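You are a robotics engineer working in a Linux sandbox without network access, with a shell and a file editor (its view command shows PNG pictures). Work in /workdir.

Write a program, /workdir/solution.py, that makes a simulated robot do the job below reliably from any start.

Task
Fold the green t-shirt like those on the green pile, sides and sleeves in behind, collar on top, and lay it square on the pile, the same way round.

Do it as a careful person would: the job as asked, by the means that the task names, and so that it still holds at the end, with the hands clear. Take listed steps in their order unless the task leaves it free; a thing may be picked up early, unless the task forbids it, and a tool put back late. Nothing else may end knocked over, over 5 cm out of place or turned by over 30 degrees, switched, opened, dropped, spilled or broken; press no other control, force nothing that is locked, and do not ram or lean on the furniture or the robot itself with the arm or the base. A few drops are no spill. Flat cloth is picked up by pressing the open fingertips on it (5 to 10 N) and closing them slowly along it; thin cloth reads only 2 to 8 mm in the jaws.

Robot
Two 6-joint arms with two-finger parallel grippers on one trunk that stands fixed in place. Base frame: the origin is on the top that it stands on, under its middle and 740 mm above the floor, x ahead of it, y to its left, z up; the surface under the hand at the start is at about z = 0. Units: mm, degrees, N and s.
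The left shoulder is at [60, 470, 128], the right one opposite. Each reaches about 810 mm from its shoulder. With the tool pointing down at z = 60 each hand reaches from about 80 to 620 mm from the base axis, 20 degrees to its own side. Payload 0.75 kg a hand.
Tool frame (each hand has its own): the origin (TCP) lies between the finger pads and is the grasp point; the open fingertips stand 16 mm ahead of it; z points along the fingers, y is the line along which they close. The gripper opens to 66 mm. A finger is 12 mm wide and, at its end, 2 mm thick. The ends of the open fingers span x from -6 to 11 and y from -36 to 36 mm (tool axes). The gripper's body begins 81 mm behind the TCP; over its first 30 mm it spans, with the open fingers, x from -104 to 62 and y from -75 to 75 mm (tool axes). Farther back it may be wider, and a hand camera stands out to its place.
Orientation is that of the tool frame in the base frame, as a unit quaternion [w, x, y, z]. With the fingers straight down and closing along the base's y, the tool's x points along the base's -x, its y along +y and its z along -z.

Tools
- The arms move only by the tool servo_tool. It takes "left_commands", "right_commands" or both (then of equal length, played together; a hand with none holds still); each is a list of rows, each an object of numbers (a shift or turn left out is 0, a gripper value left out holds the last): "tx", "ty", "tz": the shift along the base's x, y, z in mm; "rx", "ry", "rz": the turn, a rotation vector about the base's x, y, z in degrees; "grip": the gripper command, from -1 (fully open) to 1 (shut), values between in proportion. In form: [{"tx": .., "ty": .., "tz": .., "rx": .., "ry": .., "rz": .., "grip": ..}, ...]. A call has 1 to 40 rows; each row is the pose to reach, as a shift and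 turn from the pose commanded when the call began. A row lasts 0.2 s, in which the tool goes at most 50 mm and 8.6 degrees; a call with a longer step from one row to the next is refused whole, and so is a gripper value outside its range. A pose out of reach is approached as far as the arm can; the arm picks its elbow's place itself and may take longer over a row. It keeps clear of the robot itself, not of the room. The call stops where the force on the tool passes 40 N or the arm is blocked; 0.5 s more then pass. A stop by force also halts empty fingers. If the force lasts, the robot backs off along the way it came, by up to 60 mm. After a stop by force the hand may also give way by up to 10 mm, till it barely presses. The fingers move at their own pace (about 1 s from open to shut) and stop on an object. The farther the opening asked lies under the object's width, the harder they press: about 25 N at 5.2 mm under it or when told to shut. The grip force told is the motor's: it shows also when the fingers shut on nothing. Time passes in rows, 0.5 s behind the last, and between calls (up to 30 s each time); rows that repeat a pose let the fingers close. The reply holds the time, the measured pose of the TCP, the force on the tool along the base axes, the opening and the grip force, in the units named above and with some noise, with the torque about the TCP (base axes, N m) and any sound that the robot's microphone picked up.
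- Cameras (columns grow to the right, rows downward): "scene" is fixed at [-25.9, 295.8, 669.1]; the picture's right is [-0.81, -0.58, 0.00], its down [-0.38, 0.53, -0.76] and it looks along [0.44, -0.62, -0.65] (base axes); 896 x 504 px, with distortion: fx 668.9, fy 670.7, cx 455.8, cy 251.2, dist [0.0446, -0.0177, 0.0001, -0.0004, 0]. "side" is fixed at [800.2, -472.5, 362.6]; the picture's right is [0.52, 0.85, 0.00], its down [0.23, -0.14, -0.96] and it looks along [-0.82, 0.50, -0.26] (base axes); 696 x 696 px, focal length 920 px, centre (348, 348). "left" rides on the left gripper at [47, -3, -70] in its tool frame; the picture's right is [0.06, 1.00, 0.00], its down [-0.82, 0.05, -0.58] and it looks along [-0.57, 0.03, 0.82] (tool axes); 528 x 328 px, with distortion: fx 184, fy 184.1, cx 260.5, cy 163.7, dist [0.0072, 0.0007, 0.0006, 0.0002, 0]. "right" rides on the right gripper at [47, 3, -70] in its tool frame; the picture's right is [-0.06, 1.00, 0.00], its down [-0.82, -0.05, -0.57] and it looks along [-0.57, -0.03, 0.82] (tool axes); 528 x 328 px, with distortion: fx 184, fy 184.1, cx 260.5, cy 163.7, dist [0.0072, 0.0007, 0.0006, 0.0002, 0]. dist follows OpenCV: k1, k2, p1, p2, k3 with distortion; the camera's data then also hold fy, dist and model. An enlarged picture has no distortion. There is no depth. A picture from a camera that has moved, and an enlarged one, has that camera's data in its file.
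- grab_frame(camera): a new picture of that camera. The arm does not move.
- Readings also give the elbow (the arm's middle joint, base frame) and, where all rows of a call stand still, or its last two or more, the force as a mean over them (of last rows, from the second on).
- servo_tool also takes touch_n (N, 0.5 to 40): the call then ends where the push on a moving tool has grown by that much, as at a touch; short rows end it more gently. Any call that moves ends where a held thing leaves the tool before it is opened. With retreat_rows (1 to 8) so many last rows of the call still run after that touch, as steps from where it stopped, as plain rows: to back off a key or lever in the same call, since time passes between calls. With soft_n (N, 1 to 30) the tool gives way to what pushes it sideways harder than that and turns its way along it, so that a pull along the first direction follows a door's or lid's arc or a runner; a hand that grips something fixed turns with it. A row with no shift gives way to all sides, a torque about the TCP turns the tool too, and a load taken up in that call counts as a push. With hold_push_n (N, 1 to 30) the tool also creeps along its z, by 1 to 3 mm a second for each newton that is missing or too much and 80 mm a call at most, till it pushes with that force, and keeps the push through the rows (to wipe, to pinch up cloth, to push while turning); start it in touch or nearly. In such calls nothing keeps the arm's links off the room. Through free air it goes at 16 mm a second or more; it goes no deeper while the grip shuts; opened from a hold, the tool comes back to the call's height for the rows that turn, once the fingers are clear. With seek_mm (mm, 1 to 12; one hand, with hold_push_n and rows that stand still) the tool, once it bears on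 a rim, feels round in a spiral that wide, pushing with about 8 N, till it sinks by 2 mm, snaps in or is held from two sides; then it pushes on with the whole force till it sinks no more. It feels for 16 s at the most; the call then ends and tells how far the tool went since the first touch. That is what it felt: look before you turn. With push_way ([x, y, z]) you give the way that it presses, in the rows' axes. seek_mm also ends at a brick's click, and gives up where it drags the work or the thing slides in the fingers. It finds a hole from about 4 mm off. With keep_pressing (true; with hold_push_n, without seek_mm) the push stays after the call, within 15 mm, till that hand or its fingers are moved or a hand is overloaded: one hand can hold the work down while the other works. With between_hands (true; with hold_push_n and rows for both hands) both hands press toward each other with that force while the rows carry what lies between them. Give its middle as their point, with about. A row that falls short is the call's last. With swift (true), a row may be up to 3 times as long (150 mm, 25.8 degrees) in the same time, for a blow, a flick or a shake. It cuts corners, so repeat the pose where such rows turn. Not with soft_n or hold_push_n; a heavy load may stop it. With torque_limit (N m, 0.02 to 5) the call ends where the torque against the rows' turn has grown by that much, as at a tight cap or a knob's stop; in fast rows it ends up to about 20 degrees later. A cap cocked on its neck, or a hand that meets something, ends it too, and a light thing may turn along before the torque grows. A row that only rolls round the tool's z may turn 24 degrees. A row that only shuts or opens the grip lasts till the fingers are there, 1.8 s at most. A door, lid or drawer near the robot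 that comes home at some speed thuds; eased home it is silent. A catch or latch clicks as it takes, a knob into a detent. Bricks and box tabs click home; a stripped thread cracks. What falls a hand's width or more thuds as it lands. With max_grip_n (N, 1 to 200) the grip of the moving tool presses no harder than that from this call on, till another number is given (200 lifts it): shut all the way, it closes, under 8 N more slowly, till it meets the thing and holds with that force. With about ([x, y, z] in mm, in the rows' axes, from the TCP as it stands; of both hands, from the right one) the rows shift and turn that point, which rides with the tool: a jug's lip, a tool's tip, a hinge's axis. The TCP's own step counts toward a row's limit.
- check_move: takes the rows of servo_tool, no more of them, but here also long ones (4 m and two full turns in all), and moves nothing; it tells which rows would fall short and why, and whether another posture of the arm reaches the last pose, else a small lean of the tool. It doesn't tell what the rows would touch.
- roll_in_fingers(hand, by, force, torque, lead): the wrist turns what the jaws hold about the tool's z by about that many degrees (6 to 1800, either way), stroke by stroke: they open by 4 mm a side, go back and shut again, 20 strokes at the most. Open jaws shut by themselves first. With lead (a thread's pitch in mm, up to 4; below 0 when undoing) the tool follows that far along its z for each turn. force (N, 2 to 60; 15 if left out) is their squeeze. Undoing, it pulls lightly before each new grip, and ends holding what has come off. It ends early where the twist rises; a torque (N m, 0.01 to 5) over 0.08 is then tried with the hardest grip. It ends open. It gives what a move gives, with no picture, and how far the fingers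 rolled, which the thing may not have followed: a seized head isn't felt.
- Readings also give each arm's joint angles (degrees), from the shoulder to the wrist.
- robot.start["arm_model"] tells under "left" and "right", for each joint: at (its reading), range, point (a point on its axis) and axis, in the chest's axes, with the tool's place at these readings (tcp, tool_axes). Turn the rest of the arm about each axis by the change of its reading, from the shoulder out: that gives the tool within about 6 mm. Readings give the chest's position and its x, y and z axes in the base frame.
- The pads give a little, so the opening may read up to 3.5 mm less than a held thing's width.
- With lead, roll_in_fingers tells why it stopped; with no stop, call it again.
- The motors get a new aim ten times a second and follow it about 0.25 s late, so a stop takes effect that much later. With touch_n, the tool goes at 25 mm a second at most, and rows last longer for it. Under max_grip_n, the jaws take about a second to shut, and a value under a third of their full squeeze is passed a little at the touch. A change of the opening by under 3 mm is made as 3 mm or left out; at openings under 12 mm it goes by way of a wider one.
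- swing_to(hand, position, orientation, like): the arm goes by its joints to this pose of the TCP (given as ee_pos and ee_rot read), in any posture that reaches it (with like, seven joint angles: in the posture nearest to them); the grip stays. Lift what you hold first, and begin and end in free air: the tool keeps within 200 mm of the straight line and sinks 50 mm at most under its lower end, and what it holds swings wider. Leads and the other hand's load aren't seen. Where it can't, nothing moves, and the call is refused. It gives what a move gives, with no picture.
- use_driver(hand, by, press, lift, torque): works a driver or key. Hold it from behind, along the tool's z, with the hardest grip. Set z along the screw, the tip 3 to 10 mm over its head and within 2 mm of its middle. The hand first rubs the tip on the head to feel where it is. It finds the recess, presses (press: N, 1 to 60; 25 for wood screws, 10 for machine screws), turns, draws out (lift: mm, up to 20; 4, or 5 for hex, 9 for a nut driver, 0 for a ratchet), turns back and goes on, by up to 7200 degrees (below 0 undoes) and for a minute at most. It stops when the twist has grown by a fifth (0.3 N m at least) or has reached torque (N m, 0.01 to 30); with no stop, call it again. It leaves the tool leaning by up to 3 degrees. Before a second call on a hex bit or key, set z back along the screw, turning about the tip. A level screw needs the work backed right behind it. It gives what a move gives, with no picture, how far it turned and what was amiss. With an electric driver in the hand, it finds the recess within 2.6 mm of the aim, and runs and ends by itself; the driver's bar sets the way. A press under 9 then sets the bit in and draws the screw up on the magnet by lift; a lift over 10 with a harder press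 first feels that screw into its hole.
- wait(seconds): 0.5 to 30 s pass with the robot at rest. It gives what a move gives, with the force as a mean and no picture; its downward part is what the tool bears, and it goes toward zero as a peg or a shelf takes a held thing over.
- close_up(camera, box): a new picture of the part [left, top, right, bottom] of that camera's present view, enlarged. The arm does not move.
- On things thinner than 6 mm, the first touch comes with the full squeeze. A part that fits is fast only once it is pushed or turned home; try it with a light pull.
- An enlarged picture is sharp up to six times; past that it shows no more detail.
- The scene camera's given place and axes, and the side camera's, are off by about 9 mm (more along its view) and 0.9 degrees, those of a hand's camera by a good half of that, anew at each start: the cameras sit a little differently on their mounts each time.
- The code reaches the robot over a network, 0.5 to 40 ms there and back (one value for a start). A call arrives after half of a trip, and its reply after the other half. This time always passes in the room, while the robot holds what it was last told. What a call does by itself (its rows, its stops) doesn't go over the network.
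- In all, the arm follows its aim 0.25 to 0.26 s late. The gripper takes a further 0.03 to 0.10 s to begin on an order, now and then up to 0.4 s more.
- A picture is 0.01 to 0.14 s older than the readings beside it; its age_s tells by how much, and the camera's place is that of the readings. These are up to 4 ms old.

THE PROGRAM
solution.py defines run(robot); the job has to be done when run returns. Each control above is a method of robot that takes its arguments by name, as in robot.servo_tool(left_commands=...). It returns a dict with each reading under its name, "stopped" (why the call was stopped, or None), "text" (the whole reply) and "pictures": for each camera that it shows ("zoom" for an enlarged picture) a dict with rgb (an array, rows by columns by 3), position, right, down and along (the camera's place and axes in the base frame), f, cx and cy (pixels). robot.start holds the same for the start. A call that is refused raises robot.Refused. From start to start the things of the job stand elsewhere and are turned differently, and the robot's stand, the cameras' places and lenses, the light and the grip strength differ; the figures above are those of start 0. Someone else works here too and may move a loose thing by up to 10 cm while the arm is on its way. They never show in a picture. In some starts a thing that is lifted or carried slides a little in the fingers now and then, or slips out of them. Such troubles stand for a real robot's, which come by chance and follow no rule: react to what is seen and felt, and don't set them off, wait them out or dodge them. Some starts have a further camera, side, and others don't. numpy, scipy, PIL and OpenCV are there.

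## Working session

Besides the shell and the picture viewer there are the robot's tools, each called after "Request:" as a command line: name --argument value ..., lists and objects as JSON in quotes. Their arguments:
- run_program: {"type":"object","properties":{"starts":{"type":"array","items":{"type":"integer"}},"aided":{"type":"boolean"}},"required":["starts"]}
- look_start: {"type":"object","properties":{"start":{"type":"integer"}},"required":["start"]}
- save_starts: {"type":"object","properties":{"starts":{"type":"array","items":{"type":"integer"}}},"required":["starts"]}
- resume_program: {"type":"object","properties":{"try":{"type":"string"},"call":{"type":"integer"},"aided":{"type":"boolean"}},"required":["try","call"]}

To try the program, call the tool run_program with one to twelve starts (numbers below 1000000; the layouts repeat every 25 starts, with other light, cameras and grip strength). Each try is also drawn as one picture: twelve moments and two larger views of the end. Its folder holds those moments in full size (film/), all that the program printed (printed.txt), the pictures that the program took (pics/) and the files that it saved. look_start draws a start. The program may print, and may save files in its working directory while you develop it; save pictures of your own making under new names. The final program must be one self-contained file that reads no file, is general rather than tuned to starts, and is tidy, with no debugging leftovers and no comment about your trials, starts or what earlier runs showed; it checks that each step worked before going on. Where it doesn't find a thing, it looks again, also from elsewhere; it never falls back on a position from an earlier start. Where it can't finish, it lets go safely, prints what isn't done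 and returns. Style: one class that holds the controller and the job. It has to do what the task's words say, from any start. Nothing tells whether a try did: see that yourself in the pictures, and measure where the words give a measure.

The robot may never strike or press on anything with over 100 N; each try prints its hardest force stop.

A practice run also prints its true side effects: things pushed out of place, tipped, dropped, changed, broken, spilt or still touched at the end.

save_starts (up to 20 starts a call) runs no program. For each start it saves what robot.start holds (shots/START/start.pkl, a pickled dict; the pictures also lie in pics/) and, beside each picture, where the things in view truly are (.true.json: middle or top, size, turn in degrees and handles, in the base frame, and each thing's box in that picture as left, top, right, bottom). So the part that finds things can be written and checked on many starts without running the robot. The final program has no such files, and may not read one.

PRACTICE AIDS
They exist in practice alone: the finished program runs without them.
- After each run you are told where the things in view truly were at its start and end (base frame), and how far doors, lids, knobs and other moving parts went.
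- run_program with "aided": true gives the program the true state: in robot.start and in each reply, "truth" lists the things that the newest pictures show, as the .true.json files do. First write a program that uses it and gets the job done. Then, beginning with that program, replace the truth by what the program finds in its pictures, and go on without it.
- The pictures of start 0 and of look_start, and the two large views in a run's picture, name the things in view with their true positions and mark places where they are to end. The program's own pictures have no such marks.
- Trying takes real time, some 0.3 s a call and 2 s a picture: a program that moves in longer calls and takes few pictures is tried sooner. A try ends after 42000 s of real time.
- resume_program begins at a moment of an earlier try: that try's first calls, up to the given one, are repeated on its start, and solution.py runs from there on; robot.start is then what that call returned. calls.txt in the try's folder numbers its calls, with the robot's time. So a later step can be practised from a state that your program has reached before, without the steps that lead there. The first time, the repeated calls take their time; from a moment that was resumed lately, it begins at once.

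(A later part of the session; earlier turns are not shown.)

View /workdir/view/m2.png

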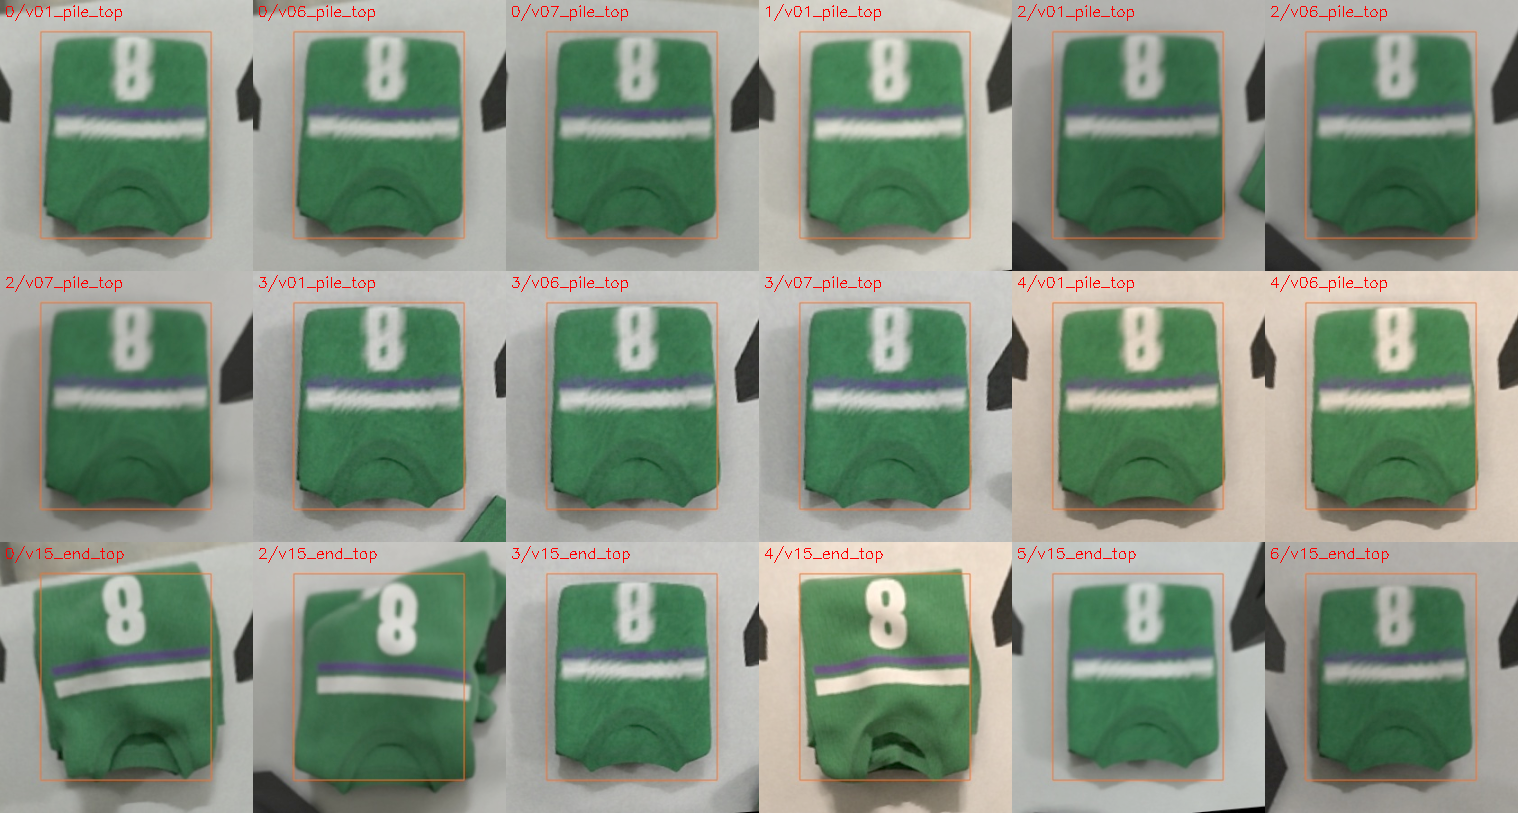

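```bash
cd /workdir && ls && wc -l src/*.py exp/e1[12].py && cat src/core.py
```

```text
exp
pics
runs
shots
solution.py
src
start0
tools
view
  353 src/core.py
  192 src/dev.py
  342 src/job.py
   55 src/wrap.py
   25 exp/e11.py
    8 exp/e12.py
  975 total
from types import SimpleNamespace

import cv2
import numpy as np
from scipy.ndimage import binary_fill_holes, map_coordinates
from scipy.spatial.transform import Rotation

HANDS = ("left", "right")
SIDE = {"left": 1, "right": -1}
PARK = {"left": [300, 400, 280, -20, 0, 0], "right": [300, -420, 280, 20, 0, 0]}
UP = np.array([0.0, 0.0, 1.0])
TIP = 16.0            # fingertips ahead of the TCP
OPENING = 66.0
STEP = 2.0            # mesh of the grids on which pictures are measured
CLOTH_Z = 2.5         # height at which the border of flat cloth is seen

# Half the outline of a t-shirt, (along from its middle toward the hem, across), as a first guess for the fit:
# neck line, shoulder, the cuff's two ends, armpit, hem corner.
TEE = np.array([[-209, 0], [-212, 25], [-218, 42], [-226, 52], [-212, 70], [-187, 135], [-157, 195],
                [-115, 263], [-21, 204], [-38, 166], [226, 166]], float)
NECK, CUFF_TOP, CUFF_LOW, ARMPIT, HEM = 3, 7, 8, 9, 10

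# Expected size of an arm's errors: six joint zeros, then the turn and shift of its camera on the mount.
ARM_SPREAD = np.r_[np.radians([1.5, 1.5, 1.5, 2.5, 2.0, 2.5]), np.radians([0.5] * 3), [3.0] * 3]


class ShirtFolder:
    class Failed(Exception):
        """A step could not be done."""

    def __init__(self, robot):
        self.robot = robot
        self.state = robot.start
        self.links, self.mount, self.errors, self.aim, self.yaw = {}, {}, {}, {}, {}
        for hand in HANDS:
            model = robot.start["arm_model"][hand]
            points = np.array(model["point"] + [model["tcp"]], float) + robot.start["chest position"]
            shoulder, elbow, wrist, tcp = points[[1, 3, 5, 7]]
            self.links[hand] = shoulder, *np.linalg.norm([elbow - shoulder, wrist - elbow, tcp - wrist], axis=1)
            self.aim[hand] = self.reading(hand)
            self.mount[hand] = np.linalg.inv(self.aim[hand]) @ self.given_pose(robot.start["pictures"][hand])
            self.errors[hand] = np.zeros(12)
            self.yaw[hand] = 0.0

    # ------------------------------------------------------------------ geometry

    @staticmethod
    def frame(rotation, position):
        pose = np.eye(4)
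        pose[:3, :3], pose[:3, 3] = rotation, position
        return pose

    @staticmethod
    def turn(vector):
        return cv2.Rodrigues(np.asarray(vector, float))[0]

    @staticmethod
    def way(degrees):
        return np.array([np.cos(np.radians(degrees)), np.sin(np.radians(degrees))])

    def axes(self, degrees):
        return np.array([self.way(degrees), self.way(degrees + 90)])

    @staticmethod
    def heading(vector):
        return np.degrees(np.arctan2(vector[1], vector[0]))

    def pose_of(self, place):
        """A place is (x, y, z of the fingertips, yaw, lean of the tips toward x, toward y)."""
        rotation = (self.turn(np.radians([place[5], -place[4], 0])) @ self.turn(UP * np.radians(place[3]))
                    @ np.diag([-1.0, 1.0, -1.0]))
        return self.frame(rotation, place[:3] - TIP * rotation[:, 2])

    def place_of(self, pose, near_yaw):
        fingers = pose[:3, 2]
        lean = fingers[:2] / max(np.hypot(*fingers[:2]), 1e-9) * np.degrees(np.arccos(np.clip(-fingers[2], -1, 1)))
        yaw = self.heading(self.turn(np.radians([-lean[1], lean[0], 0])) @ -pose[:3, 0])
        return np.r_[pose[:3, 3] + TIP * fingers, near_yaw + (yaw - near_yaw + 180) % 360 - 180, lean]

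    def joints(self, hand, pose):
        """The six joint axes, and a point on each, with the tool at this pose."""
        shoulder, upper, fore, tool = self.links[hand]
        wrist = pose[:3, 3] - tool * pose[:3, 2]
        span = np.linalg.norm(wrist - shoulder)
        out = (wrist - shoulder) / span
        pitch = np.array([-out[1], out[0], 0]) / np.hypot(*out[:2])
        along = (upper ** 2 - fore ** 2 + span ** 2) / (2 * span)
        elbow = shoulder + out * along + np.cross(out, pitch) * np.sqrt(max(upper ** 2 - along ** 2, 0))
        forearm = (wrist - elbow) / np.linalg.norm(wrist - elbow)
        bend = np.cross(forearm, pose[:3, 2])
        axes = UP, pitch, pitch, forearm, bend / np.linalg.norm(bend), pose[:3, 2]
        return axes, (shoulder, shoulder, elbow, wrist, wrist, wrist)

    def true_pose(self, hand, pose, errors=None, joints=None):
        """Where the tool is when the motors read this pose."""
        errors = self.errors[hand] if errors is None else errors
        change = np.eye(4)
        for axis, point, angle in zip(*(joints or self.joints(hand, pose)), errors):
            rotation = self.turn(axis * angle)
            change = change @ self.frame(rotation, point - rotation @ point)
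        return change @ pose

    def motor_pose(self, hand, place):
        """What the motors must read for the fingertips to be at this place."""
        wanted = pose = self.pose_of(place)
        for _ in range(3):
            pose = pose @ np.linalg.inv(self.true_pose(hand, pose)) @ wanted
        return pose

    def reading(self, hand):
        w, x, y, z = self.state[hand + "_ee_rot"]
        return self.frame(Rotation.from_quat([x, y, z, w]).as_matrix(), self.state[hand + "_ee_pos"])

    def where(self, hand):
        return self.place_of(self.true_pose(hand, self.reading(hand)), self.yaw[hand])

    def spare_reach(self, hand, place):
        shoulder, upper, fore, tool = self.links[hand]
        pose = self.motor_pose(hand, place)
        return upper + fore - np.linalg.norm(pose[:3, 3] - tool * pose[:3, 2] - shoulder)

    def reachable(self, hand, place, margin=7):
        """The place, with the fingers leaning away from the shoulder as far as the arm and its wrist need."""
        place = np.array(place, float)
        outward = place[:2] - self.links[hand][0][:2]
        for _ in range(60):
            axes = self.joints(hand, self.motor_pose(hand, place))[0]
            if self.spare_reach(hand, place) >= margin and axes[3] @ axes[5] > np.cos(np.radians(122)):
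                break
            place[4:] += outward / np.linalg.norm(outward)
        return place

    # ------------------------------------------------------------------ motion

    def rows_through(self, starts, legs, speed):
        """Places row by row for hands that go through their waypoints in step."""
        rows = {hand: [] for hand in legs}
        last = dict(starts)
        for index in range(max(map(len, legs.values()))):
            goals = {hand: np.asarray(way[min(index, len(way) - 1)], float) for hand, way in legs.items()}
            steps = [goals[hand] - last[hand] for hand in legs]
            count = max(1, *(int(np.ceil(max(np.linalg.norm(s[:3]) / speed, np.linalg.norm(s[3:]) / 7.8)))
                             for s in steps))
            for hand, step in zip(legs, steps):
                rows[hand] += [last[hand] + step * (k + 1) / count for k in range(count)]
            last = goals
        return rows

    def play(self, rows, grips=None, **options):
        """Send rows of places, with openings in mm, as shifts from the pose last aimed at."""
        for first in range(0, len(next(iter(rows.values()))), 40):
            commands = {}
            for hand, places in rows.items():
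                base, commands[hand + "_commands"] = self.aim[hand], []
                for index, place in enumerate(places[first:first + 40], first):
                    pose = self.motor_pose(hand, place)
                    twist = Rotation.from_matrix(pose[:3, :3] @ base[:3, :3].T).as_rotvec(degrees=True)
                    row = dict(zip(("tx", "ty", "tz", "rx", "ry", "rz"),
                                   map(float, (*(pose[:3, 3] - base[:3, 3]), *twist))))
                    if grips and hand in grips:
                        opening = np.broadcast_to(grips[hand], len(places))[index]
                        row["grip"] = float(np.clip(1 - 2 * opening / OPENING, -1, 1))
                    commands[hand + "_commands"].append(row)
                self.aim[hand], self.yaw[hand] = pose, place[3]
            self.state = self.robot.servo_tool(**commands, **options)
            if self.state["stopped"]:
                for hand in rows:
                    self.aim[hand] = self.reading(hand)
                return False
        return True

    def move(self, legs, speed=44.0, grips=None, free=True, **options):
        """Go through waypoints. A free hand starts from where it is, which takes out what it lagged behind."""
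        starts = {}
        for hand in legs:
            if free:
                self.aim[hand] = self.reading(hand)
            starts[hand] = self.place_of(self.true_pose(hand, self.aim[hand]), self.yaw[hand])
        return self.play(self.rows_through(starts, legs, speed), grips, **options)

    def go(self, legs, **options):
        return self.move({hand: [self.reachable(hand, place) for place in way] for hand, way in legs.items()}, **options)

    def park(self, hand):
        self.go({hand: [PARK[hand]]}, grips={hand: OPENING})

    # ------------------------------------------------------------------ pictures

    def given_pose(self, picture):
        left, _, right = np.linalg.svd(np.array([picture["right"], picture["down"], picture["along"]], float).T)
        return self.frame(left @ right, picture["position"])

    def look(self, hand):
        picture = self.robot.grab_frame(camera=hand)["pictures"][hand]
        return self.view_of(hand, picture)

    def look_from(self, hand, place):
        self.go({hand: [place]}, grips={hand: OPENING})
        self.state = self.robot.wait(seconds=0.5)
        return self.look(hand)

    def view_of(self, hand, picture):
        view = dict(picture, hand=hand, tool=self.given_pose(picture) @ np.linalg.inv(self.mount[hand]))
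        view["joints"] = self.joints(hand, view["tool"])
        view["lens"] = (np.array([[picture["f"], 0, picture["cx"]], [0, picture.get("fy", picture["f"]), picture["cy"]],
                                  [0, 0, 1.0]]), np.array(picture.get("dist", np.zeros(5)), float))
        return view

    def camera_pose(self, view, errors=None):
        hand = view["hand"]
        errors = self.errors[hand] if errors is None else errors
        return (self.true_pose(hand, view["tool"], errors, view["joints"]) @ self.mount[hand]
                @ self.frame(self.turn(errors[6:9]), errors[9:]))

    @staticmethod
    def rays(view, pixels):
        flat = cv2.undistortPoints(np.asarray(pixels, float).reshape(-1, 1, 2), *view["lens"]).reshape(-1, 2)
        return np.c_[flat, np.ones(len(flat))]

    @staticmethod
    def on_level(camera, rays, height):
        ways = rays @ camera[:3, :3].T
        return camera[:2, 3] + ways[:, :2] * ((height - camera[2, 3]) / np.minimum(ways[:, 2], -0.02))[:, None]

    def pixels_of(self, view, points):
        camera = self.camera_pose(view)
        local = (points - camera[:3, 3]) @ camera[:3, :3]
        x, y = (local[..., k] / np.maximum(local[..., 2], 1.0) for k in (0, 1))
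        matrix, (k1, k2, p1, p2, _) = view["lens"]
        square = np.minimum(x * x + y * y, 5.0)
        scale = 1 + k1 * square + k2 * square ** 2
        x, y = (x * scale + 2 * p1 * x * y + p2 * (square + 2 * x * x),
                y * scale + 2 * p2 * x * y + p1 * (square + 2 * y * y))
        return (matrix[0, 0] * x + matrix[0, 2]).astype(np.float32), (matrix[1, 1] * y + matrix[1, 2]).astype(np.float32)

    @staticmethod
    def is_green(rgb):
        smooth = cv2.GaussianBlur(rgb.astype(np.float32), (0, 0), 0.7)
        return (smooth[..., 1] - smooth[..., ::2].max(axis=2)) / (smooth[..., 1] + 12) > 0.16

    def border(self, view):
        """Rays to the border between green cloth and the light top, and to points just outside it."""
        green = self.is_green(view["rgb"]).astype(np.uint8)
        contours = [c[:, 0] for c in cv2.findContours(green, cv2.RETR_EXTERNAL, cv2.CHAIN_APPROX_NONE)[0]
                    if cv2.contourArea(c) > 200]
        if not contours:
            return np.zeros((0, 3)), np.zeros((0, 3))
        points = np.vstack(contours)[::3]
        points = points[(points > 4).all(axis=1) & (points < np.array(green.shape[::-1]) - 5).all(axis=1)]
        slope = np.dstack(np.gradient(cv2.GaussianBlur(green.astype(np.float32), (0, 0), 1.5))[::-1])
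        outward = -slope[points[:, 1], points[:, 0]]
        outward /= np.linalg.norm(outward, axis=1, keepdims=True) + 1e-9
        offsets = np.arange(-3, 4.01, 0.5)
        samples = points[:, None] + outward[:, None] * offsets[:, None]
        profile = map_coordinates(view["rgb"][..., ::2].sum(axis=2, dtype=float), samples.T[::-1], order=1).T
        dark, light = profile[:, :2].mean(axis=1), profile[:, -2:].mean(axis=1)
        share = np.clip((light[:, None] - profile) / (light - dark + 1e-6)[:, None], 0, 1)
        points = points + outward * (offsets[0] - 0.25 + 0.5 * share.sum(axis=1))[:, None]
        clear = (light > dark + 60) & (light > 140)
        if not clear.any():
            return np.zeros((0, 3)), np.zeros((0, 3))
        return self.rays(view, points[clear]), self.rays(view, (points + outward[:, ::-1] * [-1, 1])[clear])

    def plan_view(self, view, grid, height):
        """The picture redrawn on a grid of table points, and for each: 1 cloth, -1 bare, 0 hidden."""
        columns, rows = self.pixels_of(view, np.dstack([grid, np.full(grid.shape[:2], height)]))
        light = cv2.erode(cv2.blur(view["rgb"], (3, 3)).min(axis=2), np.ones((2, 2))) > 62
        kind = np.where(self.is_green(view["rgb"]), 1.0, -1.0 * light).astype(np.float32)
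        return cv2.remap(view["rgb"], columns, rows, cv2.INTER_LINEAR), cv2.remap(kind, columns, rows, cv2.INTER_LINEAR)

    def grid(self, middle, heading, half_length, half_width, step):
        """Table points in rows along the heading and columns to its left."""
        along, across = np.meshgrid(np.arange(-half_length, half_length + 0.1, step),
                                    np.arange(-half_width, half_width + 0.1, step), indexing="ij")
        return middle + along[..., None] * self.way(heading) + across[..., None] * self.way(heading + 90)

    # ------------------------------------------------------------------ the open shirt and the arms' errors

    def outline(self, shirt):
        """A shirt is (x, y, heading from neck to hem, its half outline); this gives its corners, anticlockwise."""
        half = shirt[3:].reshape(-1, 2)
        whole = np.vstack([half[:0:-1], half * [1, -1]])
        return shirt[:2] + whole @ np.array([self.way(shirt[2]), self.way(shirt[2] + 90)])

    def match_shirt(self, view):
        """The rough place of the open shirt in one picture, or None."""
        step, reach = 6.0, 372.0
        grid = self.grid(np.array([300.0, 0.0]), 0, 600, 840, step)
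        kind = self.plan_view(view, grid, CLOTH_Z)[1]
        best = 0.35, None
        for heading in range(-180, 180, 5):
            corners = np.int32((self.outline(np.r_[0, 0, heading, TEE.ravel()])[:, ::-1] + reach) / step + 0.5)
            inside = cv2.fillPoly(np.zeros((int(2 * reach / step) + 1,) * 2, np.float32), [corners], 1.0)
            score = cv2.matchTemplate(kind, 2 * inside - cv2.dilate(inside, np.ones((9, 9))), cv2.TM_CCORR)
            row, column = np.unravel_index(score.argmax(), score.shape)
            if score.max() / inside.sum() > best[0]:
                best = score.max() / inside.sum(), np.r_[grid[row, column] + reach, heading, TEE.ravel()]
        return best[1]

    def nearest_sides(self, view, errors, corners):
        """For each border point of a view: the side of the outline that it faces alike, and how far off it is."""
        camera = self.camera_pose(view, errors)
        points, ahead = (self.on_level(camera, rays, CLOTH_Z) for rays in view["border"])
        tangents = (points - ahead) / np.linalg.norm(ahead - points, axis=1, keepdims=True)
        sides = np.roll(corners, -1, axis=0) - corners
        lengths = np.linalg.norm(sides, axis=1)
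        offsets = points[:, None] - corners
        share = np.clip((offsets * sides).sum(axis=2) / lengths ** 2, 0, 1)
        gaps = np.linalg.norm(offsets - share[..., None] * sides, axis=2)
        gaps[tangents @ (sides / lengths[:, None]).T < 0.75] = 1e3
        pixel = np.linalg.norm(np.c_[points - camera[:2, 3], np.full(len(points), camera[2, 3])], axis=1) / view["f"]
        return gaps.argmin(axis=1), gaps.min(axis=1), pixel

    def adjust(self, views, shirt, gates, fit_arms=True):
        """Fit the shirt's outline and both arms' errors to the borders in all views."""
        guess = np.r_[shirt[:3], TEE.ravel(), np.zeros(24)]
        shape_spread = np.full(TEE.shape, 8.0)
        shape_spread[0, 1] = 0.01
        spread = np.r_[200, 200, 30, shape_spread.ravel(), ARM_SPREAD, ARM_SPREAD]
        values = np.r_[shirt, self.errors["left"], self.errors["right"]]
        own = {"left": slice(len(shirt), len(shirt) + 12), "right": slice(len(shirt) + 12, None)}
        free = np.arange(len(values) if fit_arms else 3)
        for gate in gates:
            normal, pull = np.diag(spread ** -2.0), (guess - values) / spread ** 2
            nudges = np.diag(spread * 1e-4)
            outlines = [self.outline((values + nudge)[:len(shirt)]) for nudge in nudges[:len(shirt)]]
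            corners = self.outline(values[:len(shirt)])
            for view in views:
                part = own[view["hand"]]
                side, gap, pixel = self.nearest_sides(view, values[part], corners)
                near = gap < gate
                view["fit"] = np.mean(gap < 3) if len(gap) else 0.0, int(np.sum(gap < 3))
                side, pixel, rays = side[near], pixel[near], view["border"][0][near]

                def misfit(corners, points):
                    run, off = (np.roll(corners, -1, axis=0) - corners)[side], points - corners[side]
                    return (run[:, 0] * off[:, 1] - run[:, 1] * off[:, 0]) / np.linalg.norm(run, axis=1)

                points = self.on_level(self.camera_pose(view, values[part]), rays, CLOTH_Z)
                now = misfit(corners, points)
                slopes = np.zeros((len(now), len(values)))
                for k, other in enumerate(outlines):
                    slopes[:, k] = (misfit(other, points) - now) / nudges[k, k]
                for k in range(len(values))[part]:
                    camera = self.camera_pose(view, (values + nudges[k])[part])
                    slopes[:, k] = (misfit(corners, self.on_level(camera, rays, CLOTH_Z)) - now) / nudges[k, k]
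                weight = 1 / (9 * (1 + (0.5 * pixel) ** 2 + (gate / 6) ** 2) * (1 + (3 * now / gate) ** 2))
                normal += slopes.T * weight @ slopes
                pull -= slopes.T @ (weight * now)
            values[free] += np.linalg.solve(normal[np.ix_(free, free)], pull[free])
        for hand in HANDS:
            self.errors[hand] = values[own[hand]]
        return values[:len(shirt)]
```

```bash
cd /workdir && cat src/job.py
```

```text
    def survey_shirt(self):
        """Find the open shirt. Its outline, seen from eight poses, also shows the errors of both arms."""
        tour = {"right": [[-155, 0, 284, 0, 0, 0], [15, -150, 145, 90, 0, 0],
                          [195, 0, 185, 175, 5, 9], [15, -30, 185, -70, 0, 10]],
                "left": [[-155, 100, 284, 0, 0, 0], [15, 150, 145, -90, 0, 0],
                         [135, 100, 135, -170, 10, -17], [15, 70, 185, 80, 0, -20]]}
        for _ in range(3):
            shirt, views = self.spot_shirt(), []
            middle = np.r_[shirt[:2], 0, 0, 0, 0]
            for hand, places in tour.items():
                for place in places:
                    views.append(self.look_from(hand, middle + place))
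                    views[-1]["border"] = self.border(views[-1])
                    shirt = self.adjust(views, shirt, (60, 40, 25, 12))
                self.park(hand)
            self.shirt = self.adjust(views, shirt, (8, 5, 5))
            if min(view["fit"][1] for view in views) >= 60:
                return
            self.errors = {hand: np.zeros(12) for hand in HANDS}
        raise self.Failed("the views of the open shirt do not agree")

    def spot_shirt(self):
        for hand, y in (("right", -100), ("right", -250), ("left", 100)):
            shirt = self.match_shirt(self.look_from(hand, [130, y, 284, 0, 0, 0]))
            if shirt is not None:
                return shirt
            self.park(hand)
        raise self.Failed("no open green t-shirt was seen")

    def follow_shirt(self):
        """Look at the shirt again and take up any shift of it."""
        view = self.look_from("right", np.r_[self.on_shirt(-155, 0), 284, self.shirt[2], 0, 0])
        view["border"] = self.border(view)
        self.shirt = self.adjust([view], self.shirt, (20, 10, 6), fit_arms=False)
        return view

    def on_shirt(self, along, across):
        return self.shirt[:2] + along * self.way(self.shirt[2]) + across * self.way(self.shirt[2] + 90)

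    # ------------------------------------------------------------------ folded things

    def patches(self, view, middle, heading, height, reach):
        """A grid of table points and the green patches on it, numbered, with their prints filled in."""
        grid = self.grid(np.asarray(middle, float), heading, reach, reach, STEP)
        green = (self.plan_view(view, grid, height)[1] > 0).astype(np.uint8)
        green = cv2.morphologyEx(green, cv2.MORPH_OPEN, np.ones((2, 2)))
        green = binary_fill_holes(cv2.morphologyEx(green, cv2.MORPH_CLOSE, np.ones((3, 3))))
        return grid, cv2.connectedComponents(green.astype(np.uint8))[1]

    def patch_near(self, view, middle, heading, height):
        """The points of the patch that has most of its cloth near this place, or None."""
        grid, labels = self.patches(view, middle, heading, height, 300)
        votes = np.bincount(labels[np.linalg.norm(grid - middle, axis=2) < 90], minlength=2)[1:]
        return grid[labels == votes.argmax() + 1] if votes.max() * STEP ** 2 > 2500 else None

    def measure(self, view, middle, heading, height):
        """The box round a folded thing, and its two side edges from end to end, or None."""
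        points = self.patch_near(view, middle, heading, height)
        if points is None:
            return None

        def area(angle):
            return np.prod(np.ptp(np.percentile(points[::3] @ self.axes(angle).T, [1.5, 98.5], axis=0), axis=0))

        heading = min(heading + np.arange(-44, 45, 4.0), key=area)
        heading = min(heading + np.arange(-3, 3.1, 0.5), key=area)
        along, across = (points @ self.axes(heading).T).T
        near, far = np.percentile(along, [0.1, 99.5]) + [-2, 2]
        stations = np.arange(near + 2, far - 1, 4.0)
        right, left = np.array([np.percentile(across[abs(along - station) < 3], [0, 100]) for station in stations]).T
        centre = np.array([(near + far) / 2, np.median(left + right) / 2])
        return SimpleNamespace(middle=centre @ self.axes(heading), heading=heading, length=far - near,
                               width=np.median(left - right) + 1, stations=stations - centre[0],
                               left=left - centre[1], right=right - centre[1], area=len(points) * STEP ** 2)

    def on_box(self, box, along, across):
        return box.middle + np.array([along, across]) @ self.axes(box.heading)

    @staticmethod
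    def sides_of(box, start, end):
        """The left and right edge of a box over a stretch of its length."""
        part = (box.stations >= start) & (box.stations <= end)
        return np.median(box.left[part]), np.median(box.right[part])

    def inspect(self, hand, middle, heading, height, what):
        """Measure a folded thing from above its near end, following it if it is not where it was thought."""
        for _ in range(4):
            place = np.r_[middle - 48 * self.way(heading), 235 + height, heading, -10 * self.way(heading)]
            box = self.measure(self.look_from(hand, place), middle, heading, height)
            if box is None:
                break
            if np.linalg.norm(box.middle - middle) < 25 and abs(box.heading - heading) < 12:
                return box
            middle, heading = box.middle, box.heading
        raise self.Failed(f"the {what} was not found again")

    def find_pile(self):
        """Find the green patch that is not the open shirt, feel its height and measure it."""
        for place in ([200, 300, 260, 0, 0, 0], [230, 150, 260, 0, 0, 0], [300, 400, 260, 0, 0, 0]):
            grid, labels = self.patches(self.look_from("left", place), [330, 250], 0, 25, 330)
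            outline = self.outline(self.shirt).astype(np.float32)
            for label in np.argsort(-np.bincount(labels.ravel())[1:]) + 1:
                points = grid[labels == label]
                middle = points.mean(axis=0)
                if 15000 < len(points) * STEP ** 2 < 80000 and cv2.pointPolygonTest(outline, tuple(middle), True) < -60:
                    pile = self.inspect("left", middle, 0.0, 25, "pile")
                    self.top = self.feel_top(pile)
                    return self.inspect("left", pile.middle, pile.heading, self.top - 6, "pile")
        raise self.Failed("no green pile was seen")

    def feel_top(self, pile):
        place = np.r_[pile.middle, 110, pile.heading, 0, 0]
        self.go({"left": [place]})
        self.move({"left": [place - [0, 0, 105, 0, 0, 0]]}, speed=5, touch_n=4)
        top = self.where("left")[2]
        self.go({"left": [place]})
        return top

    # ------------------------------------------------------------------ grips

    def pinch(self, spots, opening):
        """Pinch an edge. A spot is (the inner finger's point, the heading over the edge, yaw, lean)."""
        def place(hand, width, height):
            point, outward, yaw, lean = spots[hand]
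            return np.r_[point + self.way(outward) * max(width, 6) / 2, height, yaw, lean]

        self.go({hand: [place(hand, opening, 76), place(hand, opening, 28)] for hand in spots},
                grips=dict.fromkeys(spots, opening))
        self.move({hand: [place(hand, opening, 6)] for hand in spots}, speed=15)
        widths = [opening] * 3 + list(np.linspace(opening, 0, 6)[1:]) + [0, 0]
        return self.shut({hand: [place(hand, width, 6) for width in widths] for hand in spots}, widths)

    def clamp(self, spots, thickness, opening=62.0):
        """Take all layers of an edge: the inner finger pins them while the outer one sweeps along the top."""
        def place(hand, width, above=0):
            point, outward, yaw = spots[hand]
            width = max(width, 6)
            tilt = self.tilt(width, thickness)
            return np.r_[point + self.way(outward) * width / 2 * np.cos(tilt),
                         above + 4 + max(width / 2 * np.sin(tilt), self.pinned - width / 2 * np.sin(tilt)),
                         yaw, -self.way(outward) * np.degrees(tilt)]

        self.go({hand: [place(hand, opening, 90), place(hand, opening, 30)] for hand in spots},
                grips=dict.fromkeys(spots, opening))
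        self.move({hand: [place(hand, opening)] for hand in spots}, speed=15)
        widths = [opening] * 3 + list(np.linspace(opening, 0, 11)[1:]) + [0, 0]
        return self.shut({hand: [place(hand, width) for width in widths] for hand in spots}, widths)

    def tilt(self, width, thickness):
        self.pinned = thickness
        return np.arcsin(min(thickness / width, 0.42))

    def shut(self, rows, widths):
        self.play(rows, dict.fromkeys(rows, widths), hold_push_n=7, push_way=[0, 0, -1])
        for hand in rows:
            self.aim[hand][2, 3] = self.reading(hand)[2, 3] - 8
        return {hand: places[-1] for hand, places in rows.items()}

    def let_go(self, ends, shift):
        """Open on the spot and draw the fingers off along the way that the held edge has to fall."""
        self.play({hand: [end] * 3 + [self.reachable(hand, end + np.r_[shift * share, 0, 0, 0], 2)
                                      for share in (0.3, 0.6, 1)] for hand, end in ends.items()},
                  dict.fromkeys(ends, 36))
        self.go({hand: [end + np.r_[shift + 50 * UP, 0, 0, 0]] for hand, end in ends.items()})

    @staticmethod
    def arc(start, end, rise, count):
        """Places along an arc whose height is this share of half its span."""
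        shares = np.arange(1, count + 1) / count
        places = start + (end - start) * (0.3 * (1 - np.cos(np.pi * shares)) + 0.4 * shares)[:, None]
        places[:, 2] += rise * np.linalg.norm((end - start)[:2]) / 2 * np.sin(np.pi * shares)
        return places

    # ------------------------------------------------------------------ the folds

    def fold_side(self, hand):
        """Swing a cuff briskly across the back: the whole side follows it over the fold line."""
        side, heading, half = SIDE[hand], self.shirt[2], self.shirt[3:].reshape(-1, 2)
        along, across = half[CUFF_TOP] + 0.43 * (half[CUFF_LOW] - half[CUFF_TOP]) - [0, 20]
        start = self.pinch({hand: (self.on_shirt(along, side * across), heading + 90 * side, heading, [0, 0])}, 36)[hand]
        lean = {"left": -40, "right": -20}[hand]
        end = np.r_[self.on_shirt(along - self.slant, side * (self.pile.width + 5 - across)), 14, heading,
                    lean * self.way(heading + 90)]
        self.swing(hand, start, [*self.arc(start, end, self.rise, 2), end])
        self.let_go({hand: end}, np.r_[-12 * side * self.way(heading + 90), 30])

    slant, rise = 15, 0.5

    def swing(self, hand, start, places):
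        """Swift rows, each cut down to the step that a swift row may have."""
        last, rows = self.aim[hand][:3, 3], []
        for count, place in enumerate(places, 1):
            turn = places[-1][3:] - start[3:]
            place = np.r_[place[:3], start[3:] + turn * min(1, max(count / 2 if np.linalg.norm(turn) <= 44 else 0,
                                                                    22 * count / max(np.linalg.norm(turn), 44)))]
            step = self.motor_pose(hand, place)[:3, 3] - last
            place[:3] -= step * max(0, 1 - 147 / max(np.linalg.norm(step), 1))
            last = self.motor_pose(hand, place)[:3, 3]
            rows.append(place)
        self.play({hand: rows}, swift=True)

    def fold_half(self, strip):
        """Carry the hem in both hands up to the shoulders."""
        heading, neck = strip.heading, -strip.length / 2
        shoulders = self.sides_of(strip, neck + 35, neck + 110)
        hem = self.sides_of(strip, -neck - 90, -neck - 35)
        self.hem_width = hem[0] - hem[1]
        spread = self.hem_width / 2 - 24
        lean = {"left": -33, "right": 26}
        length = self.shirt[3:].reshape(-1, 2)[[HEM, NECK], 0] @ [1, -1]
        self.go({"right": [np.r_[self.on_box(strip, 15, -150), 150, 90, 0, 20]]})
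        starts = self.pinch({hand: (self.on_box(strip, neck + length - 22, np.mean(hem) + side * spread), heading,
                                    heading - 90 * side, lean[hand] * self.way(heading + 90))
                             for hand, side in SIDE.items()}, 38)
        ends = {hand: np.r_[self.on_box(strip, neck + self.hem_short + 20, np.mean(shoulders) + side * spread), 18,
                            heading - 90 * side, np.array([-12, -25 * side]) @ self.axes(heading)]
                for hand, side in SIDE.items()}
        self.go({hand: self.arc(starts[hand], ends[hand], 0.55, 8) for hand in HANDS}, free=False)
        self.let_go(ends, np.r_[-22 * self.way(heading), 16])
        self.go({"left": [[220, 120, 150, -60, 0, 0], PARK["left"]], "right": [[200, -200, 150, 60, 0, 0]]})

    hem_short = 20

    def turn_round(self, packet, goal):
        """Lead the packet round by its open end, under the fingertips, till that end points away from the robot."""
        radius, lead = 165, packet.length / 2 - 50
        first, last = self.on_box(packet, radius - lead, 0), goal - (radius - lead) * self.way(0)

        def place(share, height):
            heading = packet.heading + (182 - packet.heading) * share
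            return np.r_[first + (last - first) * share - radius * self.way(heading), height, heading, 0, 0]

        self.go({"right": [place(0, 80), place(0, 35)]}, grips={"right": OPENING})
        self.move({"right": [place(0, 12)]}, speed=15)
        self.play({"right": [place(0, 12)] * 3}, hold_push_n=4, push_way=[0, 0, -1])
        height = self.where("right")[2] - 1
        self.aim["right"][2, 3] = self.reading("right")[2, 3] - 1
        self.move({"right": [place(share, height) for share in np.linspace(0, 1, 13)[1:]]}, free=False)
        self.go({"right": [place(1, 100)]})

    # ------------------------------------------------------------------ the pile

    def slide_pile(self, pile, goal, heading, lean):
        """Push the pile by a long side with the open left fingers; it lines up with them on the way."""
        travel = goal - pile.middle
        ahead = travel / np.linalg.norm(travel)
        side = -np.sign(ahead @ self.way(pile.heading + 90))
        steer = np.clip(1.5 * side * (pile.heading - heading), -22, 22) * self.way(self.heading(ahead) + 90 * side)

        def place(middle, heading, gap, height):
            outward = side * self.way(heading + 90)
            back = (self.pile.width / 2 + gap + steer @ -outward) / max(-ahead @ outward, 0.5)
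            return np.r_[middle + steer - ahead * back, height, heading - 90, -outward * lean]

        self.go({"left": [place(pile.middle, pile.heading, 35, 130), place(pile.middle, pile.heading, 35, 70)]},
                grips={"left": OPENING})
        self.go({"left": [place(pile.middle, pile.heading, 35, 9)]}, speed=25)
        self.go({"left": [place(pile.middle, pile.heading, 12, 9), place(pile.middle + travel / 4, heading, 3, 9),
                          place(goal, heading, 3, 9)]}, speed=22, free=False)
        self.go({"left": [place(goal, heading, 40, 9), place(goal, heading, 50, 130)]})

    def stack(self, packet, pile):
        """Take the packet by both sides of its open end, let it hang, and lay it collar up from the far end of the pile."""
        behind = 48
        station = packet.length / 2 - behind
        left, right = self.sides_of(packet, station - 16, station + 4)
        spread = min(left - right, self.hem_width) / 2 - self.depth
        starts = self.clamp({hand: (self.on_box(packet, station, (left + right) / 2 + side * spread),
                                    packet.heading + 90 * side, packet.heading) for hand, side in SIDE.items()},
                            self.thickness)
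        spread = self.taut(spread, left - right)

        def both(box, along, height, roll, across=0.0):
            lean = (25 if roll < 90 else self.end_lean)
            lean += (72 - lean) * np.sin(np.radians(roll)) ** 2
            return {hand: np.r_[self.on_box(box, along, across + side * spread), height, box.heading - side * roll,
                                -side * lean * self.way(box.heading + 90)] for hand, side in SIDE.items()}

        hang, far, centre = packet.length - behind, pile.length / 2, (left + right) / 2
        end = behind - packet.length / 2
        self.carry([both(packet, station - 5, 45, 20, centre), both(packet, station - 25, 110, 55, centre),
                    both(packet, station - 60, 190, 80, centre), both(packet, station - 70, self.top + hang + 25, 90, 60),
                    both(pile, far + 10, self.top + hang + 25, 90)], 35)
        self.note("hang")
        ends = both(pile, end, self.top + 16, 168)
        self.carry([both(pile, far + 5, self.top + hang - 15, 90), both(pile, far - 40, self.top + hang - 30, 100),
                    both(pile, far - 100, self.top + hang - 85, 115), both(pile, end + 35, self.top + 55, 145), ends], 30)
        self.note("laid")
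        path = (0, 0), (3, 3), (8, 6), (20, 8), (40, 12), (55, 30), (60, 70)
        self.play({hand: [self.reachable(hand, ends[hand] + np.r_[side * out * self.way(pile.heading + 90), up, 0, 0, 0])
                          for out, up in path] for hand, side in SIDE.items()},
                  dict.fromkeys(HANDS, [12, 24, 36, 36, 36, 36, 36]))
        self.go({"right": [[300, -150, 200, 90, 0, 10], PARK["right"]], "left": [[320, 300, 220, -90, 0, 0]]},
                grips=dict.fromkeys(HANDS, OPENING))

    depth, thickness, end_lean, stretch = 26, 6, 38, 6

    def taut(self, spread, width):
        return spread + 3 + self.stretch

    def carry(self, steps, speed):
        return self.go({hand: [step[hand] for step in steps] for hand in HANDS}, speed=speed, free=False)

    def note(self, what, thing=None):
        pass

    # ------------------------------------------------------------------ the job

    def work(self):
        self.go({hand: [PARK[hand]] for hand in HANDS}, grips=dict.fromkeys(HANDS, OPENING))
        self.survey_shirt()
        self.pile = self.find_pile()
        self.note("pile", self.pile)
        self.fold_side("left")
        self.go({"left": [[250, 100, 150, 0, 0, 0], PARK["left"]]}, grips={"left": OPENING})
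        self.follow_shirt()
        self.note("L")
        self.fold_side("right")
        view = self.look_from("right", np.r_[self.on_shirt(-155, 0), 284, self.shirt[2], 0, 0])
        strip = self.measure(view, self.shirt[:2], self.shirt[2], 7)
        self.note("R", strip)
        self.fold_half(strip)
        packet = self.inspect("right", self.on_box(strip, -strip.length / 4, 0), strip.heading, 14, "folded shirt")
        self.note("H", packet)
        self.turn_round(packet, np.array([310.0, -175.0]))
        packet = self.inspect("right", np.array([310.0, -175.0]), 0.0, 10, "folded shirt")
        self.note("S", packet)
        self.park("right")
        home = self.inspect("left", self.pile.middle, self.pile.heading, self.top - 6, "pile")
        self.note("pile", home)
        goal = np.array([home.middle[0], 145.0])
        self.slide_pile(home, goal, 0.0, 15)
        pile = self.inspect("left", goal, 0.0, self.top - 6, "pile")
        self.note("pile", pile)
        self.stack(packet, pile)
        whole = self.inspect("left", pile.middle, pile.heading, self.top + 14, "pile")
        self.note("on", whole)
        self.slide_pile(pile, home.middle, home.heading, 25)
        whole = self.inspect("left", home.middle, home.heading, self.top + 14, "pile")
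        self.note("end", whole)
        self.park("left")
```

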